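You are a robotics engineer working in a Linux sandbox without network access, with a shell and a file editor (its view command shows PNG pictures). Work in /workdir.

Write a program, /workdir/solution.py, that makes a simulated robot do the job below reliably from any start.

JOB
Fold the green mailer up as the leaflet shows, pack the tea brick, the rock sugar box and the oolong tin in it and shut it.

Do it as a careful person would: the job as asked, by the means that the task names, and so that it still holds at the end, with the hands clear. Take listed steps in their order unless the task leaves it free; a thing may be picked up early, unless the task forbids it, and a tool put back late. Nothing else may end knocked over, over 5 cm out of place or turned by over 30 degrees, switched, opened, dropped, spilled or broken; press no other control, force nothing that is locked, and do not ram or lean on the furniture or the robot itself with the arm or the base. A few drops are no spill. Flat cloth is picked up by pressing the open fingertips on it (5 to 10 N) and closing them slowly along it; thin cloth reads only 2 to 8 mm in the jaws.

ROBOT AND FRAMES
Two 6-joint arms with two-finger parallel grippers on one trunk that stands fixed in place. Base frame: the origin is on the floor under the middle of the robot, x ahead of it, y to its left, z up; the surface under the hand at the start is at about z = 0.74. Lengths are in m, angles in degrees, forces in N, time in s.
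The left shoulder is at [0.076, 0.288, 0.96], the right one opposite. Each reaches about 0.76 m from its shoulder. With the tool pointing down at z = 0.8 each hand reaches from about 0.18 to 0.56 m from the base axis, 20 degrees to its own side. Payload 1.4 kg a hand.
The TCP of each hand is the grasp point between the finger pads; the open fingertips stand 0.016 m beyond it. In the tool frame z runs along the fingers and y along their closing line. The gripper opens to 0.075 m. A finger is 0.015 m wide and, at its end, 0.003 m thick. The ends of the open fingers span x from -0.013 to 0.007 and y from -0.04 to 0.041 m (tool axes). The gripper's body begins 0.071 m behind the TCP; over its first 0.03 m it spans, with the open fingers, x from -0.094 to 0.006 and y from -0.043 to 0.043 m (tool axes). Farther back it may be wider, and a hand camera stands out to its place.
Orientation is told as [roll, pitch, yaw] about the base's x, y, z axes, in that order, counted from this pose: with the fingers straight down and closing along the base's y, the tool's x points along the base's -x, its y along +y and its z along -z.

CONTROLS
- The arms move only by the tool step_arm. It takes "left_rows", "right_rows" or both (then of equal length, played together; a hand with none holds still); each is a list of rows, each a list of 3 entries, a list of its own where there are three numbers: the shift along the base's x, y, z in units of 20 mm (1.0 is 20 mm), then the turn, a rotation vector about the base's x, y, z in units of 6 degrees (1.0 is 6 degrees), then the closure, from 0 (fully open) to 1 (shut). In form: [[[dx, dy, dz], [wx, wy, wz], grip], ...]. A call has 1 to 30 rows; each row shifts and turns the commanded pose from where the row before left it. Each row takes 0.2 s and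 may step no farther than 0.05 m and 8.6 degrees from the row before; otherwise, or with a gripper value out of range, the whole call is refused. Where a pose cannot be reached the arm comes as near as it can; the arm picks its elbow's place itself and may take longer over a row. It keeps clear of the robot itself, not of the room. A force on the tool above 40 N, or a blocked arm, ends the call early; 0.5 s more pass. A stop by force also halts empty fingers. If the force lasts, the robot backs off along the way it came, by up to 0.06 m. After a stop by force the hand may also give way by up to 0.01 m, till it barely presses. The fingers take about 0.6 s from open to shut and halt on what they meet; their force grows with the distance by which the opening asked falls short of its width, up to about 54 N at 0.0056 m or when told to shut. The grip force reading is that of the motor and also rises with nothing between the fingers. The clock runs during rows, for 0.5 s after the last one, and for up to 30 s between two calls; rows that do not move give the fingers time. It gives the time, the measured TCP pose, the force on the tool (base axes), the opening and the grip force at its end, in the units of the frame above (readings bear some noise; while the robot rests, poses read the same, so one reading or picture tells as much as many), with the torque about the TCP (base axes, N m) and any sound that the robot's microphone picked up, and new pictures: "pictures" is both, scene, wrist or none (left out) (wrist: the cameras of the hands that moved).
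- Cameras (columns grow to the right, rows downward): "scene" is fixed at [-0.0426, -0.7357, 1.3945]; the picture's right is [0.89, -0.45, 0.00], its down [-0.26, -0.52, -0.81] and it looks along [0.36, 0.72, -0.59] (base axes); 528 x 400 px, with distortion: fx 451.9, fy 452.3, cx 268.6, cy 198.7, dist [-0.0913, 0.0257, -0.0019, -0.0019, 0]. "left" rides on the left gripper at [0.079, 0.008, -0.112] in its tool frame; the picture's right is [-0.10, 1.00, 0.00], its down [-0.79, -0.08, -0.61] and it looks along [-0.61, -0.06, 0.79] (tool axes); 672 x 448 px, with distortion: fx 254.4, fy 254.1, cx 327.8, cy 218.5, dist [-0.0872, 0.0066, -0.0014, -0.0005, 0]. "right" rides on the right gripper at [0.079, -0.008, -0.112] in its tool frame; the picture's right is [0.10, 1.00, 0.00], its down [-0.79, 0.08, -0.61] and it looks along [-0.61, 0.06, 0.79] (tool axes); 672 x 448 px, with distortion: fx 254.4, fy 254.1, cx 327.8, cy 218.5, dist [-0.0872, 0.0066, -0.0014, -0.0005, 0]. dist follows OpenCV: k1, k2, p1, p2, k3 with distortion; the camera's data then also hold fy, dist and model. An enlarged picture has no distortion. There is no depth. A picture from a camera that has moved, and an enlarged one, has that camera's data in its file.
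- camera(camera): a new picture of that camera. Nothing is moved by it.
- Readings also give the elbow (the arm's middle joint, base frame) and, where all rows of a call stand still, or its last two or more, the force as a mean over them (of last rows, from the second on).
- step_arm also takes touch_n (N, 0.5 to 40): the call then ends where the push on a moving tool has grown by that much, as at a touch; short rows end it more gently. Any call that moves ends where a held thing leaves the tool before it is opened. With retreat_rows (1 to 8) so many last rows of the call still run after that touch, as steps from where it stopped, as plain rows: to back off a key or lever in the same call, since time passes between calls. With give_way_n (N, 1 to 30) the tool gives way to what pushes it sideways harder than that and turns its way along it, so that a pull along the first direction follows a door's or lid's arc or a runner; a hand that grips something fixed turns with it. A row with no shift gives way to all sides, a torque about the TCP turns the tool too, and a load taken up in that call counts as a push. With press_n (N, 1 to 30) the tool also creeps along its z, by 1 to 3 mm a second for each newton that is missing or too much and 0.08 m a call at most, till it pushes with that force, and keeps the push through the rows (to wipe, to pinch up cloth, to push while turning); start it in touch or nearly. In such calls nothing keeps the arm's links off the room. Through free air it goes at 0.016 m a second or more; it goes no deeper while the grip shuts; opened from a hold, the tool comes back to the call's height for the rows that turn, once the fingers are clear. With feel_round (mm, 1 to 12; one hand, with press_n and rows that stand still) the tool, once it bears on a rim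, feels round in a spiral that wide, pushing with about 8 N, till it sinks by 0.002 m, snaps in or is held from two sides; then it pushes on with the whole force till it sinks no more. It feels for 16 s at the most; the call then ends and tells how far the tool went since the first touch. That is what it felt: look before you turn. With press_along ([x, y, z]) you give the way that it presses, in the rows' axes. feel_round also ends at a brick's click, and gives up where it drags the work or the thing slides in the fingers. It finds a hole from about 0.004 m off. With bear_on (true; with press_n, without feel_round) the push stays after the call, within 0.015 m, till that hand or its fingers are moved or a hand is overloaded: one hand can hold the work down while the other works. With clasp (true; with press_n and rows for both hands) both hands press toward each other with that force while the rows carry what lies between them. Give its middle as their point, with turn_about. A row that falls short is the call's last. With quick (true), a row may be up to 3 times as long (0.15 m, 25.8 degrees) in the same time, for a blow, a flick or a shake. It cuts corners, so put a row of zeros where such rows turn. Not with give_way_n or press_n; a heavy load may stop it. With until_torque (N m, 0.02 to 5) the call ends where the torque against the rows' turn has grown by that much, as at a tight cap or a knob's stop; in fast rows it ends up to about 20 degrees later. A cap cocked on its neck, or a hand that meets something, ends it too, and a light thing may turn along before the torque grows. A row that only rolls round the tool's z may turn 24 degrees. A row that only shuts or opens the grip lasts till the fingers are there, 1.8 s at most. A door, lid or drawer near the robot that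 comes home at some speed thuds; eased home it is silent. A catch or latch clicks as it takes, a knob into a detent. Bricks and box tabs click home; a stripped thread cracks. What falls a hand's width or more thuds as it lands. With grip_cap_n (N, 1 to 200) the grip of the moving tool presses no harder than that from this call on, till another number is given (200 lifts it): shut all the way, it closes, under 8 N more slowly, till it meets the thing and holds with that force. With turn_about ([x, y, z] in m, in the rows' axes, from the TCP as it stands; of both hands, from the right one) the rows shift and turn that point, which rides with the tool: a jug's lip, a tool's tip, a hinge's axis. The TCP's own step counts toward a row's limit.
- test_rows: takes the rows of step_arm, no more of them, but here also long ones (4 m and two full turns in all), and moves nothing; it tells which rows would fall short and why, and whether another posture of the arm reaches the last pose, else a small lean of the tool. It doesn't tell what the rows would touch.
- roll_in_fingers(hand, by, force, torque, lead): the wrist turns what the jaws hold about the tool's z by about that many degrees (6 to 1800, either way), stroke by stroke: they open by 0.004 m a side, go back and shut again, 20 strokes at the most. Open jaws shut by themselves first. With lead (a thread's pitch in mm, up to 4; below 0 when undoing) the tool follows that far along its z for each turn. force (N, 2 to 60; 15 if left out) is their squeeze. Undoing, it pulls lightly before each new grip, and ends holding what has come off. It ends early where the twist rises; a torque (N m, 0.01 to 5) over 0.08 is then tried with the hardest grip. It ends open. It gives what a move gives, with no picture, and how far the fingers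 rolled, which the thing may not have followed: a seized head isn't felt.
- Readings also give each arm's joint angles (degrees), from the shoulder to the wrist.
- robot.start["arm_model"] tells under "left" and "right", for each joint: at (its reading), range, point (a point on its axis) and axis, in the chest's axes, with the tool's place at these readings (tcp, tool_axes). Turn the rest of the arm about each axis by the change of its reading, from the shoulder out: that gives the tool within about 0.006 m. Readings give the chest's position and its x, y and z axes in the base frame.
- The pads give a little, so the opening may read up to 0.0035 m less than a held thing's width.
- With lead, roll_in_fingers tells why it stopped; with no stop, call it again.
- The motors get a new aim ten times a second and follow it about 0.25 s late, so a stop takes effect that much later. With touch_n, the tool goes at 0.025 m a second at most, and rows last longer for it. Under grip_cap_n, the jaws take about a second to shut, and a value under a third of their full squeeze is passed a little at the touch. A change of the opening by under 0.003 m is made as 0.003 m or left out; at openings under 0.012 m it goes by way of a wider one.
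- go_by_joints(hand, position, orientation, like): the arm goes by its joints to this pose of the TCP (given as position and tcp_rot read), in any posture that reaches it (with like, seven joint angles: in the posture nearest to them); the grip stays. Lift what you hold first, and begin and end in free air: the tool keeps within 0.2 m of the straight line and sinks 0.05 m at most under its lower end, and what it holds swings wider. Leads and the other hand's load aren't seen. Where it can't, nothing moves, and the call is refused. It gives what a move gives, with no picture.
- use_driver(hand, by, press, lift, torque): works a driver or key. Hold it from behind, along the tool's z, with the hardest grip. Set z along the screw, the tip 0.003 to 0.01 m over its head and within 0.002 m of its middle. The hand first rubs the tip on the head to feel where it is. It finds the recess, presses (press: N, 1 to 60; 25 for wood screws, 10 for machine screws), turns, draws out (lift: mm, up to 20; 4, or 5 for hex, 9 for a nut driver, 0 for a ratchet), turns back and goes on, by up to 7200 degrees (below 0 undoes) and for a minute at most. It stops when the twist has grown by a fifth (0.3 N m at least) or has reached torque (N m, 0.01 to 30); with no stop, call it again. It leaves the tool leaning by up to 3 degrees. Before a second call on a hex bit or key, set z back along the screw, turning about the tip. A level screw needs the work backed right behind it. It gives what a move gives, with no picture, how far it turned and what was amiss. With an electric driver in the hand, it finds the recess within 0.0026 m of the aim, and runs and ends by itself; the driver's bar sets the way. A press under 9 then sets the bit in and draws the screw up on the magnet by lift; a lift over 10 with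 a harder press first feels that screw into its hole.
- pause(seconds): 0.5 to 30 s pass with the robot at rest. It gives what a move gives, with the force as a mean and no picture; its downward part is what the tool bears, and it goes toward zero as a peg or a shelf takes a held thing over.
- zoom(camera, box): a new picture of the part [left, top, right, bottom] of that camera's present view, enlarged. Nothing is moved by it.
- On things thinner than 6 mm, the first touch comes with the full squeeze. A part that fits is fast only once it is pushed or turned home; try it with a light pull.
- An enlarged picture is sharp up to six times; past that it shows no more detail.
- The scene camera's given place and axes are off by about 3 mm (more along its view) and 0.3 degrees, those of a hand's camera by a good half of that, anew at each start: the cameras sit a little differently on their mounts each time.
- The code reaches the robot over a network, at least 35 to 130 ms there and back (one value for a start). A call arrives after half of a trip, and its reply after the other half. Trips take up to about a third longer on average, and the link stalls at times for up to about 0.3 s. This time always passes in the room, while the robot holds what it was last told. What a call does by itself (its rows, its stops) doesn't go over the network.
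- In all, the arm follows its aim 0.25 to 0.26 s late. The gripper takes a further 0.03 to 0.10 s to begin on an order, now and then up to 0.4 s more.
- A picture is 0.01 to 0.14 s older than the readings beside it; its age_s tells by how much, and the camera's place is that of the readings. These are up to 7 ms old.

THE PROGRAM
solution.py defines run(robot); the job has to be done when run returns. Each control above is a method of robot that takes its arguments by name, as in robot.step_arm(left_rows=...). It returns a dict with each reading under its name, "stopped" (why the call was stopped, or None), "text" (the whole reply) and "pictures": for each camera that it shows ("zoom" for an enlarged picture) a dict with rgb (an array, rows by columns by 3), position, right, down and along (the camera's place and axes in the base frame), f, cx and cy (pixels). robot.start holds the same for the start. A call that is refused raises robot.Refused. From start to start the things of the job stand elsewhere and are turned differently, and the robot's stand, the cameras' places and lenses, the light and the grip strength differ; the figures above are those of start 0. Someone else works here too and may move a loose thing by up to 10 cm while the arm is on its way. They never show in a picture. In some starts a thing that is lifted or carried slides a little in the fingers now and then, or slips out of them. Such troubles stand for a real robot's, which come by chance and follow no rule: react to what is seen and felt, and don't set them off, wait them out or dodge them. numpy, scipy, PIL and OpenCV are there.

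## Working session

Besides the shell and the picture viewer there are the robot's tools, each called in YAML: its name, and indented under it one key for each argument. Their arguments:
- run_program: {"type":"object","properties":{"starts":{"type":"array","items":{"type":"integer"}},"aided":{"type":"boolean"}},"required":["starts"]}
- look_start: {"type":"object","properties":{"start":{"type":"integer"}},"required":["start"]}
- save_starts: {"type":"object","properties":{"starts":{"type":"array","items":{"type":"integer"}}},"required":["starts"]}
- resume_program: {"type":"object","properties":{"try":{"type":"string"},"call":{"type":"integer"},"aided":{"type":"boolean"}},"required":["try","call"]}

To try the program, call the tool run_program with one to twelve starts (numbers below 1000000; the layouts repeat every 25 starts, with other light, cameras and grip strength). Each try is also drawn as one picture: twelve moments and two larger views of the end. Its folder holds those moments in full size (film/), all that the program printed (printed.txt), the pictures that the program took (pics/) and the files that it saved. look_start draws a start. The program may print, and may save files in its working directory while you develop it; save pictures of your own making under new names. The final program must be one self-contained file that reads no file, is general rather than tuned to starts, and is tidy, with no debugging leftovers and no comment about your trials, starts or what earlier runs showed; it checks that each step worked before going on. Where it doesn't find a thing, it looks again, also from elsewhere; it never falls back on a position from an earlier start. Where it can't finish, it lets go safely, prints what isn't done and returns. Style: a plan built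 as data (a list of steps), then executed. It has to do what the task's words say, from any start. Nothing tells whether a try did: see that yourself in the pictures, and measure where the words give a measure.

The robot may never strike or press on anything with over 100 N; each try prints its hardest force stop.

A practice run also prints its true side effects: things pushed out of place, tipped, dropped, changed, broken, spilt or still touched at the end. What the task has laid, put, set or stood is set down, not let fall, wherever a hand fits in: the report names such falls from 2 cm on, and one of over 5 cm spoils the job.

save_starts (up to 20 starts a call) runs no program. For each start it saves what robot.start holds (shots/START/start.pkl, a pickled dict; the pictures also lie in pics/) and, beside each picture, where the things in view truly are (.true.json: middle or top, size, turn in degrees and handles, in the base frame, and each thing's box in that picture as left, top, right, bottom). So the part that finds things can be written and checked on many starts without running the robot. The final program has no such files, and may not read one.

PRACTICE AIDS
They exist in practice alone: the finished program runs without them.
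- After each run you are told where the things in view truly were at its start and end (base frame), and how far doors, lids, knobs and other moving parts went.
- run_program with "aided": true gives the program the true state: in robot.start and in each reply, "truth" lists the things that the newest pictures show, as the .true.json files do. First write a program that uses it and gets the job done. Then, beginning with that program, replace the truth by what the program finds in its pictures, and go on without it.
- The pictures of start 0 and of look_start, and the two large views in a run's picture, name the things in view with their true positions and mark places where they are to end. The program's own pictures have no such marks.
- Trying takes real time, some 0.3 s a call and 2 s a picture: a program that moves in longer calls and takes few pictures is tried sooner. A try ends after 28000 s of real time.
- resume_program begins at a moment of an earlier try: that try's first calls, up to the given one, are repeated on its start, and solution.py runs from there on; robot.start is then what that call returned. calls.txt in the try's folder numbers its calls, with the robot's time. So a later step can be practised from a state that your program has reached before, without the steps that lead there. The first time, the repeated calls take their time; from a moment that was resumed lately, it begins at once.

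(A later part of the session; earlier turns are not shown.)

```bash
cd /workdir && cat src/i_pack.py src/j_close.py src/z_plan.py; cat dev/build.py; python3 dev/build.py && wc -l solution.py
```

```text
# ---------------------------------------------------------------- packing

LID_ROOM = np.array([15, 9])    # what the wings and the flap need along the walls


def pack(job, attempt, item, along, slide):
    """Lay the item in its place in the row, and see that it leaves room for the lid's wings and flap."""
    for moves in range(4):
        level = job.mailer.level()
        hold = hover_over(job, item, [level @ pose([along, across, CARD], rz(90)) for across in (0, 6)])
        if hold:
            carry(job, item, hold, slide * level[:3, 0])
            find_item(job, item)
        elif not is_within(job.mailer, job.places[item.name][:3, 3]):
            park(job, item)
        place = job.places[item.name]
        in_row = abs(apply(inverse(level), place[:3, 3])[0] - along - slide) < 9
        tell('seen %s' % apply(inverse(level), place[:3, 3]))
        if is_within(job.mailer, apply(place, body(item)), LID_ROOM) and (in_row or moves):
            return
    raise Trouble(f"the {item.name} doesn't lie well in the box")


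# ---------------------------------------------------------------- shutting the lid

WINGS = [f"{side} wing" for side in HANDS]
LID_HINGE, FLAP_HINGE = 116.6, 231.6
SHUT_LID = 79
WINGS_IN = 40      # the lid's angle at which the side walls keep the wings in
LID_FREE = {"lid": (40, 92), "flap": (0, 100)}


def wing_grip(mailer, side):
    return corner_grip(mailer, side, "wing", (113, LID_HINGE + 82), 38)


def tuck_wings(job, attempt):
    """Turn both wings in, and tip the lid forward by them till they stand between the side walls."""
    rig, mailer = job.rig, job.mailer
    if mailer["lid"] > 50:
        return job.believe(mailer.folded(dict.fromkeys(WINGS, 88)))

    def gripped(hand, wing, lid):
        """The grippers splay a little as the wings come in, which keeps the two wrists apart."""
        trial = mailer.folded({f"{hand.name} wing": wing, "lid": lid})
        tip, splay = wing_grip(trial, hand.name), np.interp(wing, [60, 90], [0, 3 * hand.side]) * trial.frame("lid")[:3, 2]
        return Way(about(tip[:3, 3], turn(splay)) @ tip, (0, 0, -min(4.5, 175 / (82 * sin(max(lid, 0)) + 25))))

    for hand in rig.hands:
        rig.travel(hand, wing_grip(mailer, hand.name) @ pose([0, 0, -55]), closure(32))
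    rig.settle(*rig.hands)
    rig.move({hand: wing_grip(mailer, hand.name) for hand in rig.hands}, pace=15)
    rig.move({hand: hand.way._replace(grip=SHUT) for hand in rig.hands}, rest=3, grip_cap_n=1.5 * CARD_GRIP)
    if not all(has_card(hand) for hand in rig.hands):
        raise Trouble("a wing isn't in the jaws")
    rig.move({hand: [gripped(hand, wing, mailer["lid"]) for wing in np.linspace(mailer[f"{hand.name} wing"], 93, 20)]
              for hand in rig.hands}, rest=2)
    tell('turned')
    rig.move({hand: [gripped(hand, np.interp(lid, [5, 18, 36], [93, 97, 95]), lid) for lid in span(mailer["lid"], WINGS_IN, 3)]
              for hand in rig.hands}, rest=2)
    tell('carried %s %s' % tuple((hand.tip - hand.aim)[:3, 3] for hand in rig.hands))
    job.believe(mailer.folded({"lid": WINGS_IN, **dict.fromkeys(WINGS, 92)}))
    hand, helper, axes = rig.right, rig.left, job.mailer.frame("lid")[:3, :3]

    def leave_wing(hand):
        rig.move({hand: Way(hand.aim, grip=closure(20))}, rest=1)
        clear = pose(axes @ [0, 32, 14]) @ hand.aim
        rig.move({hand: [clear, pose([0, 75 * hand.side, 0]) @ clear]}, pace=15)

    def carried(lid):
        return Way(flap_grip(job.mailer.folded({"lid": lid})), (0, 0, -2.5))

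    def pressed(lid):
        return on_lid(job, helper, lid, 75, np.interp(lid, [56, 62], [0, 1]) * np.array([-1.5 * cos(lid), 0, -5]))

    rig.move({helper: Way(helper.aim, (0, 0, -4))})
    leave_wing(hand)
    tell('one left')
    rig.travel(hand, carried(WINGS_IN).tip @ pose([0, 0, -50]), closure(36))
    rig.settle(hand)
    rig.move({hand: carried(WINGS_IN).tip}, pace=15)
    rig.set_grip(hand, SHUT, CARD_GRIP)
    if not has_card(hand):
        raise Trouble("the flap isn't in the jaws")
    rig.move({hand: carried(WINGS_IN)})
    leave_wing(helper)
    tell('both left %s' % (hand.tip - hand.aim)[:3, 3])
    job.stand_back(helper)
    rig.move({hand: [carried(lid) for lid in span(WINGS_IN, 59, 4)]}, pace=12, rest=2)
    tell('61 %s' % (hand.tip - hand.aim)[:3, 3])
    job.believe(job.mailer.folded({"lid": 59}))
    rig.travel(helper, pressed(48).tip, SHUT)
    rig.move({helper: [pressed(56), pressed(61)]}, pace=8, rest=1)
    rig.move({hand: Way(hand.aim, grip=closure(30))}, rest=1)
    rig.move({hand: hand.aim @ pose([0, 0, -50])}, pace=15)
    tell('flap left')
    job.stand_back(hand)
    rig.move({helper: [pressed(lid) for lid in span(61, 89, 5)]}, pace=12, rest=2)
    tell('lid down')
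    rig.move({helper: [helper.aim] + [on_lid(job, helper, lid, 75) for lid in span(80, 30, 10)]}, pace=12, rest=2)
    tell('lid free')
    job.believe(job.mailer.folded({"lid": 60, **dict.fromkeys(WINGS, 88)}))
    job.stand_back()
    job.look({"lid": (10, 90)}, shift=10)
    if job.mailer["lid"] < 50:
        raise Trouble("the wings aren't between the side walls")


def flap_grip(mailer):
    """Jaws over the straight flap's right corner."""
    frame = mailer.frame("flap")
    along, down = -frame[:3, 0], -frame[:3, 1]
    return pose(apply(frame, [52, FLAP_HINGE + 26, CARD / 2]), np.array([along, np.cross(down, along), down]).T @ ry(48))


def lid_point(mailer, hand, lid, out, aside):
    return apply(mailer.folded({"lid": lid}).frame("lid"), [-hand.side * aside, LID_HINGE + out, -2 * cos(lid)])


def on_lid(job, hand, lid, out, push=(0, 0, 0), aside=25, roll=25, pitch=6):
    """Shut fingertips on the lid's top, this far out from its hinge."""
    crease = Crease(job, f"{hand.name} wall")
    return crease.way(crease.local(lid_point(job.mailer, hand, lid, out, aside)), roll, pitch, 90, push=push)


FLAP_ASIDE, FLAP_EDGE = 26, 284.3


def bend_flap(job, attempt):
    """Hold the lid down and fold its flap over the front wall."""
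    rig, crease = job.rig, Crease(job, "right wall")
    hand, helper, start, rest = crease.hand, crease.helper, job.mailer["lid"], job.mailer["flap"]
    peak = 68 + 8 * attempt

    def pushed(flap, share=1, lid=None):
        frame = job.mailer.folded({"lid": lid or np.interp(flap, [30, 50, 72], [88, 86, 82]), "flap": flap}).frame("flap")
        point = apply(frame, [FLAP_ASIDE, FLAP_HINGE + 40, -2.5 * sin(flap)])
        force = share * (crease_moment(flap, rest) + max(0, 3 * (flap - 40))) / 40 * frame[:3, 2]
        return crease.way(crease.local(point), 15, np.interp(flap, [0, 70], [-10, -30]), 90, push=force @ crease.axes)

    def held(lid, weight, brace=0):
        return on_lid(job, helper, lid, 35, (-brace, 0, -weight))

    rig.travel(helper, held(start - 25, 0).tip, SHUT)
    rig.move({helper: [held(start, 0), held(88, 14)]}, pace=8, rest=1)
    tell('held')
    rig.travel(hand, pushed(rest - 10, lid=start).tip, SHUT)
    ways = [pushed(flap) for flap in span(rest - 10, peak, 6)]
    rig.move({hand: ways, helper: [held(88, 14, 0.5 * way.push[0]) for way in ways]}, pace=8, rest=2)
    tell('peak %s' % (hand.tip - hand.aim)[:3, 3])
    rig.move({hand: [pushed(flap, 0.3) for flap in span(peak, 0, 10)] + [pushed(0, lid=55)], helper: held(88, 14)}, pace=12)
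    rig.move({helper: [held(88, 0), held(50, 0), pose([0, 0, 30]) @ held(50, 0).tip]}, pace=10)
    job.believe(job.mailer.folded({"lid": 68, "flap": 30}))
    job.stand_back()
    job.look({"lid": (45, 90), "flap": (0, 60)}, shift=8)
    if job.mailer["flap"] < 12:
        raise Trouble("the flap stays straight")


def is_shut(mailer):
    return mailer["lid"] > SHUT_LID and mailer["flap"] > SHUT_LID


def tuck_flap(job, attempt):
    """Push the flap's edge in over the front wall, and shut the lid with the fingertips as a shoehorn."""
    rig, crease, behind, mailer = job.rig, Crease(job, "right wall"), Crease(job, "left wall"), job.mailer
    hand, helper, rest = crease.hand, crease.helper, mailer["flap"]
    hinge = apply(mailer.frame("lid"), [FLAP_ASIDE, LID_HINGE, 0])
    if is_shut(mailer):
        return

    def edge(lid, flap):
        return apply(mailer.folded({"lid": lid, "flap": flap}).frame("flap"), [FLAP_ASIDE, FLAP_EDGE, 0])

    def horn(point, force=0, press=0):
        """The push points at the lid's hinge, so it folds the flap and leaves the lid."""
        along = (hinge - point) / np.linalg.norm(hinge - point)
        return crease.way(crease.local(point) - [2.5, 0, 9], 25, -14, 90, push=force * along @ crease.axes - [0, 0, press])

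    def backstop(force=0, off=(0, 0, 0)):
        return behind.way(behind.local(apply(mailer.level(), [FLAP_ASIDE, 64, 53])) + off, 55, 9, 90, push=(-force, 0, 0))

    def pressed(lid, force=0):
        return on_lid(job, helper, lid, 58, (-0.3 * force * cos(lid), 0, -force), 55, 33, 10)

    def short():
        return crease.local(hand.aim[:3, 3]) - crease.local(hand.tip[:3, 3])

    flaps = span(rest, 116, 5)
    edges = [edge(np.interp(flap, [rest, 90, 116], [mailer["lid"], 53, 52]), flap) for flap in flaps]
    forces = [crease_moment(flap, rest) / np.interp(flap, [0, 30, 60, 90, 116], [5, 19, 33, 47, 68]) for flap in flaps]
    rig.travel(helper, backstop(off=(12, 0, 8)).tip, SHUT)
    rig.travel(hand, pose([-22, 0, 0]) @ horn(edges[0]).tip, SHUT)
    rig.settle(hand, helper)
    rig.move({hand: horn(edges[0]), helper: backstop()}, pace=8)
    rig.move({hand: list(map(horn, edges, forces, np.interp(flaps, [80, 110], [-1.5, 0]))), helper: [backstop(force) for force in forces]}, pace=8, rest=2)
    force = forces[-1]
    for _ in range(4):
        tell('push %.1f %s' % (force, short()))
        if short()[0] < 2:
            break
        force += min(0.3 * short()[0] + 0.5, 3)
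        rig.move({hand: horn(edges[-1], force), helper: backstop(force)}, rest=2)
    inside = np.array([*edges[-1][:2], TABLE + 62])
    rig.move({hand: horn(inside, force, 3)}, pace=4, rest=2)
    tell('hook %s' % short())
    rig.move({hand: horn(inside, 0, 1), helper: [backstop(), backstop(off=(12, 0, 8))]}, pace=4, rest=1)
    tell('relaxed %s' % short())
    job.believe(mailer.folded({"lid": 55, "flap": 110}))
    if short()[0] > 16 or short()[2] < -6:
        raise Trouble("the fingertips aren't inside the front wall")
    rig.travel(helper, pressed(35).tip)
    rig.move({helper: [pressed(54), pressed(62, 8), pressed(72, 10)]}, pace=6, rest=2)
    tell('pressed %s %s' % (short(), (helper.tip - helper.aim)[:3, 3]))
    rig.move({hand: [hand.aim, hand.aim @ pose([0, 0, -14]), pose([-50, 0, 30]) @ hand.aim]}, pace=6)
    tell('out')
    rig.move({helper: pressed(90, 16)}, pace=6, rest=2)
    tell('shut %s' % (helper.tip - helper.aim)[:3, 3])
    let_up(rig, helper)
    job.believe(mailer.folded({"lid": 90, "flap": 90}))
    job.stand_back()
    job.look(LID_FREE, shift=10)
    if not is_shut(job.mailer):
        raise Trouble("the lid doesn't stay shut")


def press_lid(job, attempt):
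    """Press the lid home along its front edge."""
    rig = job.rig
    for hand in rig.hands:
        spot = on_lid(job, hand, 90, 100, aside=45, roll=15, pitch=-5)
        rig.travel(hand, pose([0, 0, 28]) @ spot.tip, SHUT)
        rig.move({hand: landing(spot.tip, 10)}, pace=6, rest=2)
        tell('home %s' % (hand.tip - hand.aim)[:3, 3])
        let_up(rig, hand)
        job.stand_back(hand)
    job.look(LID_FREE, shift=6)
    if not is_shut(job.mailer):
        raise Trouble("the lid doesn't stay shut")


# ---------------------------------------------------------------- the plan

# unsure and states tell Job.look what a step that went wrong may have left behind
Step = namedtuple("Step", "what action settings unsure states", defaults=({}, {}, ({},)))
TRIES = 3

# roll, pitch and yaw of the tool, the camera's distance, and how far beyond the blank's middle it looks
FIRST_LOOKS = [(5, -15, 0, 380, 0), (10, 12, 0, 260, -60), (48, 0, 0, 340, -20), (-12, -20, -35, 290, 50),
               (25, 0, 65, 290, 0), (30, -10, -70, 280, 0)]
SECOND_LOOKS = [(50, -12, 0, 220, -40), (55, 0, 0, 300, 40), (20, -12, 0, 200, 20), (-25, -15, 0, 240, -60),
                (0, -32, 0, 260, 80), (0, 5, 0, 210, -60), (15, -15, 80, 240, 0), (15, -5, -80, 240, 0)]
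WALLS = {"front": (0, 100), "back": (0, 100)}

PLAN = [
    Step("find the flat mailer", find_blank, unsure=None),
    Step("gauge the arms", gauge_arms, dict(postures=FIRST_LOOKS), None),
    Step("set aside what is in the way", make_room),
    Step("lay the blank straight", lay_blank),
    Step("gauge the arms at the work spot", gauge_arms, dict(postures=SECOND_LOOKS), None),
    Step("start the front crease", pinch_front, {}, {"front": (0, 45)}),
    Step("start the back crease", tilt_base, {}, WALLS),
    Step("stand the back wall up", stand_wall, dict(wall="back", peak=147, least=66), WALLS),
    Step("stand the front wall up", stand_wall, dict(wall="front", peak=164, least=76), WALLS),
    Step("turn the front to the robot", face_robot, {}, WALLS),
    *[Step(f"fold the {side} {end} ear in", fold_ear, dict(side=side, end=end), {f"{side} {end} ear": (-40, 105), end: (55, 100)})
      for side in HANDS for end in ("back", "front")],
    *[Step(f"roll the {side} side wall over till it clicks", lock_side, dict(side=side),
           {**dict.fromkeys(chain(side), (0, 100)), "front": (60, 100), "back": (55, 100)},
           [dict(zip(chain(side), angles)) for angles in ((0, 0, 0), (45, 20, 20), (45, 45, 45), (90, 80, 100))])
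      for side in HANDS[::-1]],
    Step("set the box straight", face_robot),
    Step("pack the tea brick", pack, dict(item=BRICK, along=49, slide=0)),
    Step("pack the rock sugar box", pack, dict(item=SUGAR, along=-8, slide=7)),
    Step("pack the oolong tin", pack, dict(item=TIN, along=-55, slide=9)),
    Step("tuck the lid's wings in", tuck_wings, {}, {"lid": (-15, 90), **dict.fromkeys(WINGS, (-10, 92))},
         [{"lid": lid, **dict.fromkeys(WINGS, wing)} for lid, wing in ((0, 0), (15, 50), (65, 88))]),
    Step("bend the flap", bend_flap, {}, LID_FREE),
    Step("tuck the flap in", tuck_flap, {}, LID_FREE, [{"lid": 65, "flap": 25}, {"lid": 62, "flap": 65}, {"lid": 90, "flap": 90}]),
    Step("press the lid home", press_lid, {}, LID_FREE),
]


def perform(job, step):
    """Carry a step out. After trouble: let go, see how things stand, and try again."""
    for attempt in range(TRIES):
        try:
            if attempt and step.unsure is not None:
                job.stand_back()
                job.look(step.unsure, shift=20, states=step.states)
            step.action(job, attempt, **step.settings)
            return True
        except Trouble as trouble:
            print(f"{step.what}: {trouble}")
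            job.let_go()
    return False


def run(robot):
    job = Job(robot)
    for k, step in enumerate(PLAN):
        if not perform(job, step):
            print("Not done:", "; ".join(later.what for later in PLAN[k:]))
            return
"""build.py [-f] [-r RUN STEP] [-l LAST] [extra.py]  -> solution.py"""
import sys,glob,pickle,base64
a=sys.argv[1:];s=''.join(open(f).read() for f in sorted(glob.glob('/workdir/src/*.py')))
if '-f' not in a:
    res=None;last=None
    if '-r' in a:
        i=a.index('-r');d=glob.glob(f'/workdir/runs/{a[i+1]}*')[0];b=open(f'{d}/st{a[i+2]}.pkl','rb').read()
        res=base64.b64encode(b).decode();print('try',d.split('/')[-1],'call',pickle.loads(b)['n'])
    if '-l' in a: last=int(a[a.index('-l')+1])
    s+=open('/workdir/dev/hooks.py').read()+f'\nRESUME={res!r}\nLAST={last}\n'
    for f in a:
        if f.endswith('.py'): s+=open(f).read()
compile(s,'solution.py','exec');open('/workdir/solution.py','w').write(s)
2196 solution.py
```

run_program:
  starts: [5,6,9,11,12,13,15,16,17,18,19,20]
  aided: true

```text
start 5: the program ran to its end; ended at 1131 s after 474 calls; force stops 1, the hardest at 40 N; side effects: none; picture: runs/071_start5/film.png
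truly, at the start (base frame, m): green mailer middle [0.377, -0.043, 0.741], turned -78.0 degrees; tea brick middle [0.302, -0.269, 0.749], turned 37.0 degrees; green mailer inside top [0.381, -0.043, 0.743], turned -78.0 degrees; rock sugar box middle [0.48, -0.301, 0.75], turned -15.0 degrees; oolong tin middle [0.312, 0.277, 0.75], turned 112.0 degrees; green mailer left outer wall middle [0.351, 0.082, 0.741], turned to -0.0 degrees (shut 90.0, open 0.0); green mailer left wall top middle [0.345, 0.113, 0.741], turned to 0.0 degrees (shut 90.0, open 0.0); green mailer left inner wall middle [0.338, 0.144, 0.741], turned to 0.0 degrees (shut 90.0, open 0.0); green mailer left front ear middle [0.268, 0.058, 0.741], turned to -0.0 degrees (shut 90.0, open 0.0); green mailer right front ear middle [0.317, -0.179, 0.741], turned to -0.0 degrees (shut 90.0, open 0.0); green mailer left back ear middle [0.438, 0.093, 0.741], turned to 0.0 degrees (shut 90.0, open 0.0); green mailer right wall top middle [0.41, -0.2, 0.741], turned to 0.0 degrees (shut 90.0, open 0.0); green mailer right inner wall middle [0.416, -0.231, 0.741], turned to 0.0 degrees (shut 90.0, open 0.0); green mailer right outer wall middle [0.403, -0.168, 0.741], turned to -0.0 degrees (shut 90.0, open 0.0); green mailer front wall middle [0.291, -0.061, 0.741], turned to 0.0 degrees (shut 90.0, open 0.0); green mailer back wall middle [0.464, -0.025, 0.741], turned to -0.0 degrees (shut 90.0, open 0.0)
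truly, at the end (base frame, m): green mailer middle [0.422, -0.004, 0.741], turned -89.0 degrees; tea brick middle [0.494, -0.373, 0.749], turned 0.0 degrees; green mailer inside top [0.426, -0.004, 0.743], turned -89.0 degrees; rock sugar box middle [0.384, -0.373, 0.75], turned 0.0 degrees; oolong tin middle [0.386, 0.372, 0.75], turned -162.0 degrees; green mailer left lid wing middle [0.482, 0.105, 0.858], turned to 0.1 degrees (shut 90.0, open 0.0); green mailer left wall top middle [0.42, 0.091, 0.799], turned to 93.0 degrees (shut 90.0, open 0.0); green mailer left outer wall middle [0.42, 0.095, 0.771], turned to 89.5 degrees (shut 90.0, open 0.0); green mailer right lid wing middle [0.485, -0.111, 0.858], turned to -1.3 degrees (shut 90.0, open 0.0); green mailer left inner wall middle [0.42, 0.088, 0.771], turned to 86.3 degrees (shut 90.0, open 0.0); green mailer tuck flap middle [0.485, -0.003, 0.94], turned to 0.0 degrees (shut 90.0, open 0.0); green mailer right wall top middle [0.423, -0.099, 0.799], turned to 92.1 degrees (shut 90.0, open 0.0); green mailer right outer wall middle [0.423, -0.102, 0.771], turned to 89.5 degrees (shut 90.0, open 0.0); green mailer lid middle [0.483, -0.003, 0.857], turned to -0.7 degrees (shut 90.0, open 0.0); green mailer right inner wall middle [0.423, -0.095, 0.771], turned to 87.2 degrees (shut 90.0, open 0.0); green mailer front wall middle [0.363, -0.005, 0.77], turned to 90.0 degrees (shut 90.0, open 0.0)
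truly, parts that move: green mailer left outer wall turns from 90 (shut) to 0 (open) degrees: -0 at the start, -0 to 90.4 on the way, 89.5 at the end; green mailer left wall top turns from 90 (shut) to 0 (open) degrees: 0 at the start, 0 to 98.7 on the way, 93 at the end; green mailer left inner wall turns from 90 (shut) to 0 (open) degrees: 0 at the start, 0 to 109.4 on the way, 86.3 at the end; green mailer left front ear turns from 90 (shut) to 0 (open) degrees: -0 at the start, -72.9 to 156.9 on the way, 89.5 at the end; green mailer right front ear turns from 90 (shut) to 0 (open) degrees: -0 at the start, -72.9 to 154.5 on the way, 89.5 at the end; green mailer left back ear turns from 90 (shut) to 0 (open) degrees: 0 at the start, -14 to 141.7 on the way, 89.5 at the end; green mailer right wall top turns from 90 (shut) to 0 (open) degrees: 0 at the start, 0 to 97.9 on the way, 92.1 at the end; green mailer right inner wall turns from 90 (shut) to 0 (open) degrees: 0 at the start, 0 to 106.4 on the way, 87.2 at the end
pack the tea brick: the tea brick isn't in the jaws
pack the tea brick: the tea brick isn't in the jaws
pack the tea brick: the tea brick isn't in the jaws
FAILED at 17 pack the tea brick
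END fr=90 ba=89 LFE=90 LBE=90 LW=90 LT=93 LI=86 RFE=90 RBE=90 RW=90 RT=92 RI=87 RG=-1

start 6: the program ran to its end; ended at 1406 s after 590 calls; force stops 0; side effects: none; picture: runs/071_start6/film.png
truly, at the start (base frame, m): green mailer middle [0.406, -0.004, 0.741], turned -107.0 degrees; tea brick middle [0.388, -0.309, 0.749], turned -31.0 degrees; green mailer inside top [0.41, -0.005, 0.743], turned -107.0 degrees; rock sugar box middle [0.511, -0.383, 0.75], turned 25.0 degrees; oolong tin middle [0.313, 0.193, 0.75], turned -149.0 degrees; green mailer right inner wall middle [0.351, -0.187, 0.741], turned to 0.0 degrees (shut 90.0, open 0.0); green mailer front wall middle [0.322, 0.021, 0.741], turned to 0.0 degrees (shut 90.0, open 0.0); green mailer right wall top middle [0.36, -0.157, 0.741], turned to 0.0 degrees (shut 90.0, open 0.0); green mailer right outer wall middle [0.37, -0.126, 0.741], turned to -0.0 degrees (shut 90.0, open 0.0); green mailer right back ear middle [0.455, -0.144, 0.741], turned to 0.0 degrees (shut 90.0, open 0.0); green mailer left front ear middle [0.358, 0.137, 0.741], turned to -0.0 degrees (shut 90.0, open 0.0); green mailer right front ear middle [0.288, -0.095, 0.741], turned to -0.0 degrees (shut 90.0, open 0.0); green mailer right lid wing middle [0.544, -0.158, 0.741], turned to 0.0 degrees (shut 90.0, open 0.0); green mailer left outer wall middle [0.443, 0.119, 0.741], turned to -0.0 degrees (shut 90.0, open 0.0); green mailer left wall top middle [0.452, 0.15, 0.741], turned to 0.0 degrees (shut 90.0, open 0.0); green mailer back wall middle [0.491, -0.029, 0.741], turned to -0.0 degrees (shut 90.0, open 0.0)
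truly, at the end (base frame, m): green mailer left wall top middle [0.416, 0.098, 0.799], turned to 93.7 degrees (shut 90.0, open 0.0); green mailer right wall top middle [0.424, -0.092, 0.799], turned to 92.2 degrees (shut 90.0, open 0.0); green mailer left outer wall middle [0.416, 0.102, 0.771], turned to 89.5 degrees (shut 90.0, open 0.0); green mailer left lid wing middle [0.416, 0.091, 0.776], turned to 88.9 degrees (shut 90.0, open 0.0); green mailer left inner wall middle [0.416, 0.095, 0.771], turned to 85.6 degrees (shut 90.0, open 0.0); green mailer right outer wall middle [0.425, -0.095, 0.771], turned to 89.5 degrees (shut 90.0, open 0.0); green mailer right lid wing middle [0.424, -0.084, 0.776], turned to 88.9 degrees (shut 90.0, open 0.0); green mailer right inner wall middle [0.424, -0.088, 0.771], turned to 87.1 degrees (shut 90.0, open 0.0); green mailer lid middle [0.42, 0.003, 0.797], turned to 91.1 degrees (shut 90.0, open 0.0); green mailer front wall middle [0.361, 0.001, 0.77], turned to 89.2 degrees (shut 90.0, open 0.0); green mailer back wall middle [0.478, 0.006, 0.771], turned to 91.2 degrees (shut 90.0, open 0.0)
truly, parts that move: green mailer right inner wall turns from 90 (shut) to 0 (open) degrees: 0 at the start, 0 to 111.2 on the way, 87.1 at the end; green mailer front wall turns from 90 (shut) to 0 (open) degrees: 0 at the start, 0 to 160.3 on the way, 89.2 at the end; green mailer right wall top turns from 90 (shut) to 0 (open) degrees: 0 at the start, 0 to 97.8 on the way, 92.2 at the end; green mailer right outer wall turns from 90 (shut) to 0 (open) degrees: -0 at the start, -0 to 90.5 on the way, 89.5 at the end; green mailer right back ear turns from 90 (shut) to 0 (open) degrees: 0 at the start, -19.7 to 149.5 on the way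, 89.5 at the end; green mailer left front ear turns from 90 (shut) to 0 (open) degrees: -0 at the start, -75.4 to 158.8 on the way, 89.5 at the end; green mailer right front ear turns from 90 (shut) to 0 (open) degrees: -0 at the start, -75.4 to 155.4 on the way, 89.5 at the end; green mailer right lid wing turns from 90 (shut) to 0 (open) degrees: 0 at the start, -1.4 to 93.4 on the way, 88.9 at the end
set aside what is in the way: the arm stopped: stopped in row 2 (right hand): the held thing left the tool; the commanded pose is now the measured one
END fr=89 ba=91 li=91 fl=88 LFE=90 LBE=90 LW=90 LT=94 LI=86 LG=89 RFE=90 RBE=90 RW=90 RT=92 RI=87 RG=89

start 9: the program ran to its end; ended at 1323 s after 544 calls; force stops 0; side effects: none; picture: runs/071_start9/film.png
truly, at the start (base frame, m): green mailer middle [0.407, -0.121, 0.741], turned 46.0 degrees; tea brick middle [0.253, -0.483, 0.749], turned 114.0 degrees; green mailer inside top [0.404, -0.119, 0.743], turned 46.0 degrees; rock sugar box middle [0.342, -0.539, 0.75], turned -129.0 degrees; oolong tin middle [0.388, 0.177, 0.75], turned 48.0 degrees; green mailer left inner wall middle [0.274, -0.26, 0.741], turned to 0.0 degrees (shut 90.0, open 0.0); green mailer left wall top middle [0.296, -0.237, 0.741], turned to 0.0 degrees (shut 90.0, open 0.0); green mailer left outer wall middle [0.319, -0.213, 0.741], turned to -0.0 degrees (shut 90.0, open 0.0); green mailer left front ear middle [0.386, -0.269, 0.741], turned to -0.0 degrees (shut 90.0, open 0.0); green mailer left back ear middle [0.261, -0.149, 0.741], turned to 0.0 degrees (shut 90.0, open 0.0); green mailer front wall middle [0.47, -0.182, 0.741], turned to 0.0 degrees (shut 90.0, open 0.0); green mailer left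 lid wing middle [0.205, -0.078, 0.741], turned to 0.0 degrees (shut 90.0, open 0.0); green mailer right lid wing middle [0.355, 0.078, 0.741], turned to 0.0 degrees (shut 90.0, open 0.0); green mailer back wall middle [0.343, -0.06, 0.741], turned to -0.0 degrees (shut 90.0, open 0.0); green mailer tuck flap middle [0.221, 0.057, 0.741], turned to -0.0 degrees (shut 90.0, open 0.0); green mailer lid middle [0.281, -0.001, 0.741], turned to -0.0 degrees (shut 90.0, open 0.0)
truly, at the end (base frame, m): green mailer middle [0.412, -0.019, 0.741], turned -89.0 degrees; tea brick middle [0.413, -0.071, 0.752], turned -179.0 degrees; green mailer inside top [0.416, -0.019, 0.743], turned -89.0 degrees; rock sugar box middle [0.416, -0.021, 0.753], turned 1.0 degrees; oolong tin middle [0.417, 0.026, 0.753], turned 165.0 degrees; green mailer left lid wing middle [0.43, 0.081, 0.847], turned to 54.2 degrees (shut 90.0, open 0.0); green mailer right lid wing middle [0.434, -0.118, 0.847], turned to 54.1 degrees (shut 90.0, open 0.0); green mailer tuck flap middle [0.417, -0.019, 0.929], turned to 0.0 degrees (shut 90.0, open 0.0); green mailer left wall top middle [0.41, 0.076, 0.799], turned to 93.6 degrees (shut 90.0, open 0.0); green mailer right wall top middle [0.414, -0.114, 0.799], turned to 91.7 degrees (shut 90.0, open 0.0); green mailer lid middle [0.448, -0.019, 0.853], turned to 21.0 degrees (shut 90.0, open 0.0); green mailer left inner wall middle [0.41, 0.072, 0.771], turned to 85.6 degrees (shut 90.0, open 0.0); green mailer left outer wall middle [0.41, 0.079, 0.771], turned to 89.5 degrees (shut 90.0, open 0.0); green mailer right inner wall middle [0.414, -0.111, 0.771], turned to 87.6 degrees (shut 90.0, open 0.0); green mailer right outer wall middle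 [0.414, -0.118, 0.771], turned to 89.5 degrees (shut 90.0, open 0.0); green mailer front wall middle [0.353, -0.021, 0.77], turned to 89.8 degrees (shut 90.0, open 0.0)
truly, parts that move: green mailer left inner wall turns from 90 (shut) to 0 (open) degrees: 0 at the start, 0 to 109.2 on the way, 85.6 at the end; green mailer left wall top turns from 90 (shut) to 0 (open) degrees: 0 at the start, 0 to 99 on the way, 93.6 at the end; green mailer left outer wall turns from 90 (shut) to 0 (open) degrees: -0 at the start, -0 to 90.5 on the way, 89.5 at the end; green mailer left front ear turns from 90 (shut) to 0 (open) degrees: -0 at the start, -52.7 to 157.1 on the way, 89.5 at the end; green mailer left back ear turns from 90 (shut) to 0 (open) degrees: 0 at the start, -17.5 to 146.1 on the way, 89.5 at the end; green mailer front wall turns from 90 (shut) to 0 (open) degrees: 0 at the start, 0 to 153.6 on the way, 89.8 at the end; green mailer left lid wing turns from 90 (shut) to 0 (open) degrees: 0 at the start, 0 to 93.8 on the way, 54.2 at the end; green mailer right lid wing turns from 90 (shut) to 0 (open) degrees: 0 at the start, -3 to 93.8 on the way, 54.1 at the end
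tuck the lid's wings in: a pose is out of reach
tuck the lid's wings in: a pose is out of reach
tuck the lid's wings in: a pose is out of reach
FAILED at 20 tuck the lid's wings in
END fr=90 ba=91 li=21 LFE=90 LBE=90 LW=90 LT=94 LI=86 LG=54 RFE=90 RBE=90 RW=90 RT=92 RI=88 RG=54

start 11: the program ran to its end; ended at 1398 s after 591 calls; force stops 0; side effects: none; picture: runs/071_start11/film.png
truly, at the start (base frame, m): green mailer middle [0.522, 0.044, 0.741], turned 131.0 degrees; tea brick middle [0.416, -0.421, 0.749], turned -141.0 degrees; green mailer inside top [0.519, 0.041, 0.743], turned 131.0 degrees; rock sugar box middle [0.409, -0.306, 0.75], turned 76.0 degrees; oolong tin middle [0.494, 0.278, 0.75], turned -25.0 degrees; green mailer right back ear middle [0.377, 0.078, 0.741], turned to 0.0 degrees (shut 90.0, open 0.0); green mailer right lid wing middle [0.319, 0.01, 0.741], turned to 0.0 degrees (shut 90.0, open 0.0); green mailer tuck flap middle [0.329, -0.126, 0.741], turned to -0.0 degrees (shut 90.0, open 0.0); green mailer right wall top middle [0.417, 0.164, 0.741], turned to 0.0 degrees (shut 90.0, open 0.0); green mailer right inner wall middle [0.396, 0.188, 0.741], turned to 0.0 degrees (shut 90.0, open 0.0); green mailer right outer wall middle [0.438, 0.14, 0.741], turned to -0.0 degrees (shut 90.0, open 0.0); green mailer left lid wing middle [0.462, -0.153, 0.741], turned to 0.0 degrees (shut 90.0, open 0.0); green mailer back wall middle [0.456, -0.014, 0.741], turned to -0.0 degrees (shut 90.0, open 0.0); green mailer lid middle [0.391, -0.071, 0.741], turned to -0.0 degrees (shut 90.0, open 0.0); green mailer right front ear middle [0.508, 0.192, 0.741], turned to -0.0 degrees (shut 90.0, open 0.0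); green mailer left back ear middle [0.537, -0.104, 0.741], turned to 0.0 degrees (shut 90.0, open 0.0)
truly, at the end (base frame, m): green mailer middle [0.414, 0.02, 0.741], turned -90.0 degrees; tea brick middle [0.413, -0.03, 0.752], turned -180.0 degrees; green mailer inside top [0.418, 0.02, 0.743], turned -90.0 degrees; rock sugar box middle [0.41, 0.021, 0.753], turned -2.0 degrees; oolong tin middle [0.418, 0.068, 0.753], turned 56.0 degrees; green mailer left lid wing middle [0.433, 0.119, 0.847], turned to 54.4 degrees (shut 90.0, open 0.0); green mailer right lid wing middle [0.432, -0.08, 0.847], turned to 53.8 degrees (shut 90.0, open 0.0); green mailer tuck flap middle [0.417, 0.02, 0.929], turned to 0.1 degrees (shut 90.0, open 0.0); green mailer left wall top middle [0.414, 0.115, 0.799], turned to 93.6 degrees (shut 90.0, open 0.0); green mailer right wall top middle [0.413, -0.076, 0.799], turned to 92.0 degrees (shut 90.0, open 0.0); green mailer lid middle [0.449, 0.02, 0.852], turned to 21.6 degrees (shut 90.0, open 0.0); green mailer left inner wall middle [0.414, 0.111, 0.771], turned to 85.7 degrees (shut 90.0, open 0.0); green mailer left outer wall middle [0.414, 0.118, 0.771], turned to 89.5 degrees (shut 90.0, open 0.0); green mailer right inner wall middle [0.414, -0.072, 0.771], turned to 87.3 degrees (shut 90.0, open 0.0); green mailer right outer wall middle [0.413, -0.079, 0.771], turned to 89.5 degrees (shut 90.0, open 0.0); green mailer front wall middle [0.355, 0.02, 0.77], turned to 89.6 degrees (shut 90.0, open 0.0)
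truly, parts that move: green mailer right back ear turns from 90 (shut) to 0 (open) degrees: 0 at the start, -18.2 to 143.8 on the way, 89.5 at the end; green mailer right lid wing turns from 90 (shut) to 0 (open) degrees: 0 at the start, -4 to 93 on the way, 53.8 at the end; green mailer tuck flap turns from 90 (shut) to 0 (open) degrees: -0 at the start, -0 to 0.1 on the way, 0.1 at the end; green mailer right wall top turns from 90 (shut) to 0 (open) degrees: 0 at the start, 0 to 97.8 on the way, 92 at the end; green mailer right inner wall turns from 90 (shut) to 0 (open) degrees: 0 at the start, 0 to 109.9 on the way, 87.3 at the end; green mailer right outer wall turns from 90 (shut) to 0 (open) degrees: -0 at the start, -0 to 90.4 on the way, 89.5 at the end; green mailer left lid wing turns from 90 (shut) to 0 (open) degrees: 0 at the start, 0 to 93.9 on the way, 54.4 at the end; green mailer back wall turns from 90 (shut) to 0 (open) degrees: -0 at the start, -0.4 to 143 on the way, 90.7 at the end
pack the tea brick: the arm stopped: stopped in row 5 (right hand): the held thing left the tool; the commanded pose is now the measured one
pack the rock sugar box: the rock sugar box isn't in the jaws
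tuck the lid's wings in: a pose is out of reach
tuck the lid's wings in: a pose is out of reach
tuck the lid's wings in: a pose is out of reach
FAILED at 20 tuck the lid's wings in
END fr=90 ba=91 li=22 LFE=90 LBE=90 LW=90 LT=94 LI=86 LG=54 RFE=90 RBE=90 RW=90 RT=92 RI=87 RG=54

start 12: the program ran to its end; ended at 1373 s after 581 calls; force stops 1, the hardest at 40 N; side effects: none; picture: runs/071_start12/film.png
truly, at the start (base frame, m): green mailer middle [0.436, -0.062, 0.741], turned -20.0 degrees; tea brick middle [0.296, -0.271, 0.749], turned 143.0 degrees; green mailer inside top [0.437, -0.059, 0.743], turned -20.0 degrees; rock sugar box middle [0.453, -0.312, 0.75], turned -87.0 degrees; oolong tin middle [0.36, 0.334, 0.75], turned -117.0 degrees; green mailer left back ear middle [0.351, 0.06, 0.741], turned to 0.0 degrees (shut 90.0, open 0.0); green mailer left lid wing middle [0.393, 0.14, 0.741], turned to 0.0 degrees (shut 90.0, open 0.0); green mailer left wall top middle [0.286, -0.009, 0.741], turned to 0.0 degrees (shut 90.0, open 0.0); green mailer left outer wall middle [0.316, -0.019, 0.741], turned to -0.0 degrees (shut 90.0, open 0.0); green mailer left inner wall middle [0.256, 0.002, 0.741], turned to 0.0 degrees (shut 90.0, open 0.0); green mailer left front ear middle [0.293, -0.103, 0.741], turned to -0.0 degrees (shut 90.0, open 0.0); green mailer back wall middle [0.466, 0.021, 0.741], turned to -0.0 degrees (shut 90.0, open 0.0); green mailer lid middle [0.495, 0.102, 0.741], turned to -0.0 degrees (shut 90.0, open 0.0); green mailer front wall middle [0.407, -0.145, 0.741], turned to 0.0 degrees (shut 90.0, open 0.0); green mailer tuck flap middle [0.523, 0.18, 0.741], turned to -0.0 degrees (shut 90.0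, open 0.0); green mailer right front ear middle [0.521, -0.185, 0.741], turned to -0.0 degrees (shut 90.0, open 0.0)
truly, at the end (base frame, m): green mailer middle [0.388, -0.018, 0.741], turned -86.0 degrees; tea brick middle [0.497, -0.382, 0.749], turned 179.0 degrees; green mailer inside top [0.392, -0.017, 0.743], turned -86.0 degrees; rock sugar box middle [0.388, -0.38, 0.75], turned 179.0 degrees; oolong tin middle [0.36, 0.334, 0.75], turned -117.0 degrees; green mailer left lid wing middle [0.445, 0.095, 0.858], turned to -1.5 degrees (shut 90.0, open 0.0); green mailer right lid wing middle [0.462, -0.121, 0.858], turned to -1.3 degrees (shut 90.0, open 0.0); green mailer left inner wall middle [0.376, 0.133, 0.788], turned to 7.2 degrees (shut 90.0, open 0.0); green mailer right wall top middle [0.395, -0.113, 0.8], turned to 89.6 degrees (shut 90.0, open 0.0); green mailer right outer wall middle [0.395, -0.116, 0.771], turned to 89.5 degrees (shut 90.0, open 0.0); green mailer right inner wall middle [0.395, -0.109, 0.771], turned to 89.7 degrees (shut 90.0, open 0.0); green mailer left wall top middle [0.376, 0.137, 0.756], turned to 79.7 degrees (shut 90.0, open 0.0); green mailer left back ear middle [0.416, 0.092, 0.77], turned to 62.5 degrees (shut 90.0, open 0.0); green mailer tuck flap middle [0.459, -0.012, 0.939], turned to -0.0 degrees (shut 90.0, open 0.0); green mailer left outer wall middle [0.378, 0.109, 0.747], turned to 11.1 degrees (shut 90.0, open 0.0); green mailer left front ear middle [0.347, 0.079, 0.769], turned to 79.8 degrees (shut 90.0, open 0.0)
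truly, parts that move: green mailer left back ear turns from 90 (shut) to 0 (open) degrees: 0 at the start, -19.4 to 143.4 on the way, 62.5 at the end; green mailer left lid wing turns from 90 (shut) to 0 (open) degrees: 0 at the start, -1.6 to 0 on the way, -1.5 at the end; green mailer left wall top turns from 90 (shut) to 0 (open) degrees: 0 at the start, 0 to 153 on the way, 79.7 at the end; green mailer left outer wall turns from 90 (shut) to 0 (open) degrees: -0 at the start, -0 to 38.8 on the way, 11.1 at the end; green mailer left inner wall turns from 90 (shut) to 0 (open) degrees: 0 at the start, 0 to 19.3 on the way, 7.2 at the end; green mailer left front ear turns from 90 (shut) to 0 (open) degrees: -0 at the start, -69.7 to 160.1 on the way, 79.8 at the end; green mailer back wall turns from 90 (shut) to 0 (open) degrees: -0 at the start, -0.1 to 143.7 on the way, 87.2 at the end; green mailer lid turns from 90 (shut) to 0 (open) degrees: -0 at the start, -4.8 to 0.4 on the way, -1 at the end
roll the left side wall over till it clicks: the tabs didn't click home
roll the left side wall over till it clicks: the tabs didn't click home
roll the left side wall over till it clicks: the tabs didn't click home
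FAILED at 15 roll the left side wall over till it clicks
END fr=90 ba=88 li=-1 LFE=80 LBE=62 LW=11 LT=80 LI=7 LG=-2 RFE=90 RBE=90 RW=90 RT=90 RI=90 RG=-1

start 13: the program ran to its end; ended at 1353 s after 564 calls; force stops 0; side effects: none; picture: runs/071_start13/film.png
truly, at the start (base frame, m): green mailer middle [0.446, -0.067, 0.741], turned -168.0 degrees; tea brick middle [0.294, -0.229, 0.749], turned 18.0 degrees; green mailer inside top [0.447, -0.071, 0.743], turned -168.0 degrees; rock sugar box middle [0.522, -0.408, 0.75], turned -117.0 degrees; oolong tin middle [0.327, 0.201, 0.75], turned -40.0 degrees; green mailer right front ear middle [0.31, -0.008, 0.741], turned to -0.0 degrees (shut 90.0, open 0.0); green mailer right wall top middle [0.29, -0.101, 0.741], turned to 0.0 degrees (shut 90.0, open 0.0); green mailer right outer wall middle [0.322, -0.094, 0.741], turned to -0.0 degrees (shut 90.0, open 0.0); green mailer right inner wall middle [0.259, -0.108, 0.741], turned to 0.0 degrees (shut 90.0, open 0.0); green mailer front wall middle [0.428, 0.019, 0.741], turned to 0.0 degrees (shut 90.0, open 0.0); green mailer right lid wing middle [0.378, -0.262, 0.741], turned to 0.0 degrees (shut 90.0, open 0.0); green mailer right back ear middle [0.347, -0.177, 0.741], turned to 0.0 degrees (shut 90.0, open 0.0); green mailer back wall middle [0.465, -0.153, 0.741], turned to -0.0 degrees (shut 90.0, open 0.0); green mailer lid middle [0.484, -0.237, 0.741], turned to -0.0 degrees (shut 90.0, open 0.0); green mailer left front ear middle [0.546, 0.044, 0.741], turned to -0.0 degrees (shut 90.0, open 0.0); green mailer tuck flap middle [0.501, -0.318, 0.741], turned to -0.0 degrees (shut 90.0, open 0.0)
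truly, at the end (base frame, m): green mailer left wall top middle [0.421, 0.099, 0.799], turned to 93.5 degrees (shut 90.0, open 0.0); green mailer right wall top middle [0.437, -0.09, 0.799], turned to 92.0 degrees (shut 90.0, open 0.0); green mailer left outer wall middle [0.42, 0.103, 0.771], turned to 89.5 degrees (shut 90.0, open 0.0); green mailer left lid wing middle [0.421, 0.091, 0.776], turned to 88.9 degrees (shut 90.0, open 0.0); green mailer left inner wall middle [0.421, 0.095, 0.771], turned to 85.8 degrees (shut 90.0, open 0.0); green mailer right outer wall middle [0.437, -0.094, 0.771], turned to 89.5 degrees (shut 90.0, open 0.0); green mailer right lid wing middle [0.436, -0.083, 0.776], turned to 88.9 degrees (shut 90.0, open 0.0); green mailer right inner wall middle [0.437, -0.087, 0.771], turned to 87.3 degrees (shut 90.0, open 0.0); green mailer lid middle [0.429, 0.004, 0.797], turned to 91.1 degrees (shut 90.0, open 0.0); green mailer front wall middle [0.37, -0.001, 0.77], turned to 89.1 degrees (shut 90.0, open 0.0)
truly, parts that move: green mailer right front ear turns from 90 (shut) to 0 (open) degrees: -0 at the start, -73.4 to 158.4 on the way, 89.5 at the end; green mailer right wall top turns from 90 (shut) to 0 (open) degrees: 0 at the start, 0 to 98.8 on the way, 92 at the end; green mailer right outer wall turns from 90 (shut) to 0 (open) degrees: -0 at the start, -0 to 90.5 on the way, 89.5 at the end; green mailer right inner wall turns from 90 (shut) to 0 (open) degrees: 0 at the start, 0 to 111 on the way, 87.3 at the end; green mailer front wall turns from 90 (shut) to 0 (open) degrees: 0 at the start, 0 to 159.7 on the way, 89.1 at the end; green mailer right lid wing turns from 90 (shut) to 0 (open) degrees: 0 at the start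, -2.8 to 91.8 on the way, 88.9 at the end; green mailer right back ear turns from 90 (shut) to 0 (open) degrees: 0 at the start, -21.2 to 148.4 on the way, 89.5 at the end; green mailer back wall turns from 90 (shut) to 0 (open) degrees: -0 at the start, -0 to 144.1 on the way, 91.3 at the end
END fr=89 ba=91 li=91 fl=89 LFE=90 LBE=90 LW=90 LT=94 LI=86 LG=89 RFE=90 RBE=90 RW=90 RT=92 RI=87 RG=89

start 15: the program ran to its end; ended at 1377 s after 569 calls; force stops 0; side effects: none; picture: runs/071_start15/film.png
truly, at the start (base frame, m): green mailer middle [0.461, -0.022, 0.741], turned -44.0 degrees; tea brick middle [0.34, -0.262, 0.749], turned 70.0 degrees; green mailer inside top [0.464, -0.019, 0.743], turned -44.0 degrees; rock sugar box middle [0.603, -0.291, 0.75], turned 100.0 degrees; oolong tin middle [0.339, 0.242, 0.75], turned -99.0 degrees; green mailer left inner wall middle [0.323, 0.111, 0.741], turned to 0.0 degrees (shut 90.0, open 0.0); green mailer left front ear middle [0.314, -0.001, 0.741], turned to -0.0 degrees (shut 90.0, open 0.0); green mailer left wall top middle [0.346, 0.089, 0.741], turned to 0.0 degrees (shut 90.0, open 0.0); green mailer left outer wall middle [0.37, 0.066, 0.741], turned to -0.0 degrees (shut 90.0, open 0.0); green mailer front wall middle [0.401, -0.085, 0.741], turned to 0.0 degrees (shut 90.0, open 0.0); green mailer left back ear middle [0.435, 0.124, 0.741], turned to 0.0 degrees (shut 90.0, open 0.0); green mailer right front ear middle [0.488, -0.169, 0.741], turned to -0.0 degrees (shut 90.0, open 0.0); green mailer back wall middle [0.523, 0.041, 0.741], turned to -0.0 degrees (shut 90.0, open 0.0); green mailer left lid wing middle [0.505, 0.179, 0.741], turned to 0.0 degrees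 (shut 90.0, open 0.0); green mailer right outer wall middle [0.553, -0.111, 0.741], turned to -0.0 degrees (shut 90.0, open 0.0); green mailer right wall top middle [0.577, -0.133, 0.741], turned to 0.0 degrees (shut 90.0, open 0.0)
truly, at the end (base frame, m): green mailer left wall top middle [0.429, 0.099, 0.799], turned to 93.0 degrees (shut 90.0, open 0.0); green mailer right wall top middle [0.445, -0.091, 0.799], turned to 91.6 degrees (shut 90.0, open 0.0); green mailer left outer wall middle [0.429, 0.102, 0.771], turned to 89.5 degrees (shut 90.0, open 0.0); green mailer right outer wall middle [0.445, -0.095, 0.771], turned to 89.5 degrees (shut 90.0, open 0.0); green mailer left lid wing middle [0.43, 0.091, 0.776], turned to 88.9 degrees (shut 90.0, open 0.0); green mailer right inner wall middle [0.445, -0.087, 0.771], turned to 87.7 degrees (shut 90.0, open 0.0); green mailer left inner wall middle [0.43, 0.095, 0.771], turned to 86.3 degrees (shut 90.0, open 0.0); green mailer lid middle [0.438, 0.004, 0.797], turned to 91.2 degrees (shut 90.0, open 0.0); green mailer front wall middle [0.378, -0.001, 0.77], turned to 89.3 degrees (shut 90.0, open 0.0)
truly, parts that move: green mailer left inner wall turns from 90 (shut) to 0 (open) degrees: 0 at the start, 0 to 109 on the way, 86.3 at the end; green mailer left front ear turns from 90 (shut) to 0 (open) degrees: -0 at the start, -75 to 158.7 on the way, 89.5 at the end; green mailer left wall top turns from 90 (shut) to 0 (open) degrees: 0 at the start, 0 to 98.5 on the way, 93 at the end; green mailer left outer wall turns from 90 (shut) to 0 (open) degrees: -0 at the start, -0 to 90.5 on the way, 89.5 at the end; green mailer front wall turns from 90 (shut) to 0 (open) degrees: 0 at the start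, -0.1 to 160.2 on the way, 89.3 at the end; green mailer left back ear turns from 90 (shut) to 0 (open) degrees: 0 at the start, -22 to 149.4 on the way, 89.5 at the end; green mailer right front ear turns from 90 (shut) to 0 (open) degrees: -0 at the start, -75 to 154.1 on the way, 89.5 at the end; green mailer back wall turns from 90 (shut) to 0 (open) degrees: -0 at the start, -0 to 144.3 on the way, 91.3 at the end
END fr=89 ba=91 li=91 fl=88 LFE=90 LBE=90 LW=90 LT=93 LI=86 LG=89 RFE=90 RBE=90 RW=90 RT=92 RI=88 RG=89

start 16: the program ran to its end; ended at 118 s after 57 calls; force stops 0; side effects: none; picture: runs/071_start16/film.png
truly, at the start (base frame, m): green mailer middle [0.442, -0.153, 0.741], turned 155.0 degrees; tea brick middle [0.26, -0.452, 0.749], turned 82.0 degrees; green mailer inside top [0.441, -0.157, 0.743], turned 155.0 degrees; rock sugar box middle [0.539, -0.464, 0.75], turned -132.0 degrees; oolong tin middle [0.409, 0.247, 0.75], turned -137.0 degrees; green mailer right inner wall middle [0.268, -0.073, 0.741], turned to 0.0 degrees (shut 90.0, open 0.0); green mailer right wall top middle [0.297, -0.086, 0.741], turned to 0.0 degrees (shut 90.0, open 0.0); green mailer right front ear middle [0.369, -0.024, 0.741], turned to -0.0 degrees (shut 90.0, open 0.0); green mailer right outer wall middle [0.327, -0.1, 0.741], turned to -0.0 degrees (shut 90.0, open 0.0); green mailer right lid wing middle [0.271, -0.268, 0.741], turned to 0.0 degrees (shut 90.0, open 0.0); green mailer lid middle [0.369, -0.312, 0.741], turned to -0.0 degrees (shut 90.0, open 0.0); green mailer right back ear middle [0.296, -0.181, 0.741], turned to 0.0 degrees (shut 90.0, open 0.0); green mailer tuck flap middle [0.335, -0.387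, 0.741], turned to -0.0 degrees (shut 90.0, open 0.0); green mailer back wall middle [0.406, -0.233, 0.741], turned to -0.0 degrees (shut 90.0, open 0.0); green mailer front wall middle [0.479, -0.074, 0.741], turned to 0.0 degrees (shut 90.0, open 0.0); green mailer left lid wing middle [0.467, -0.358, 0.741], turned to 0.0 degrees (shut 90.0, open 0.0)
truly, at the end (base frame, m): green mailer middle [0.442, -0.153, 0.741], turned 155.0 degrees; tea brick middle [0.26, -0.452, 0.749], turned 82.0 degrees; green mailer inside top [0.441, -0.157, 0.743], turned 155.0 degrees; rock sugar box middle [0.539, -0.464, 0.75], turned -132.0 degrees; oolong tin middle [0.409, 0.247, 0.75], turned -137.0 degrees; green mailer back wall middle [0.406, -0.233, 0.741], turned to -0.0 degrees (shut 90.0, open 0.0); green mailer lid middle [0.369, -0.312, 0.741], turned to -0.0 degrees (shut 90.0, open 0.0); green mailer right lid wing middle [0.271, -0.268, 0.741], turned to 0.0 degrees (shut 90.0, open 0.0); green mailer right back ear middle [0.296, -0.181, 0.741], turned to 0.0 degrees (shut 90.0, open 0.0); green mailer tuck flap middle [0.335, -0.387, 0.741], turned to -0.0 degrees (shut 90.0, open 0.0); green mailer right outer wall middle [0.327, -0.1, 0.741], turned to -0.0 degrees (shut 90.0, open 0.0); green mailer left lid wing middle [0.467, -0.358, 0.741], turned to 0.0 degrees (shut 90.0, open 0.0); green mailer left back ear middle [0.516, -0.283, 0.741], turned to 0.0 degrees (shut 90.0, open 0.0); green mailer right wall top middle [0.297, -0.086, 0.741], turned to 0.0 degrees (shut 90.0, open 0.0); green mailer right inner wall middle [0.268, -0.073, 0.741], turned to 0.0 degrees (shut 90.0, open 0.0); green mailer left outer wall middle [0.558, -0.207, 0.741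], turned to -0.0 degrees (shut 90.0, open 0.0)
truly, parts that move: green mailer right inner wall turns from 90 (shut) to 0 (open) degrees: 0 at the start, 0 to 0 on the way, 0 at the end; green mailer right wall top turns from 90 (shut) to 0 (open) degrees: 0 at the start, 0 to 0 on the way, 0 at the end; green mailer right front ear turns from 90 (shut) to 0 (open) degrees: -0 at the start, -0 to -0 on the way, -0 at the end; green mailer right outer wall turns from 90 (shut) to 0 (open) degrees: -0 at the start, -0 to -0 on the way, -0 at the end; green mailer right lid wing turns from 90 (shut) to 0 (open) degrees: 0 at the start, 0 to 0 on the way, 0 at the end; green mailer lid turns from 90 (shut) to 0 (open) degrees: -0 at the start, -0 to -0 on the way, -0 at the end; green mailer right back ear turns from 90 (shut) to 0 (open) degrees: 0 at the start, 0 to 0 on the way, 0 at the end; green mailer tuck flap turns from 90 (shut) to 0 (open) degrees: -0 at the start, -0 to -0 on the way, -0 at the end
set aside what is in the way: the tea brick can't be set aside
set aside what is in the way: the tea brick can't be set aside
set aside what is in the way: the tea brick can't be set aside
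FAILED at 2 set aside what is in the way
END

start 17: the program ran to its end; ended at 1283 s after 540 calls; force stops 0; side effects: none; picture: runs/071_start17/film.png
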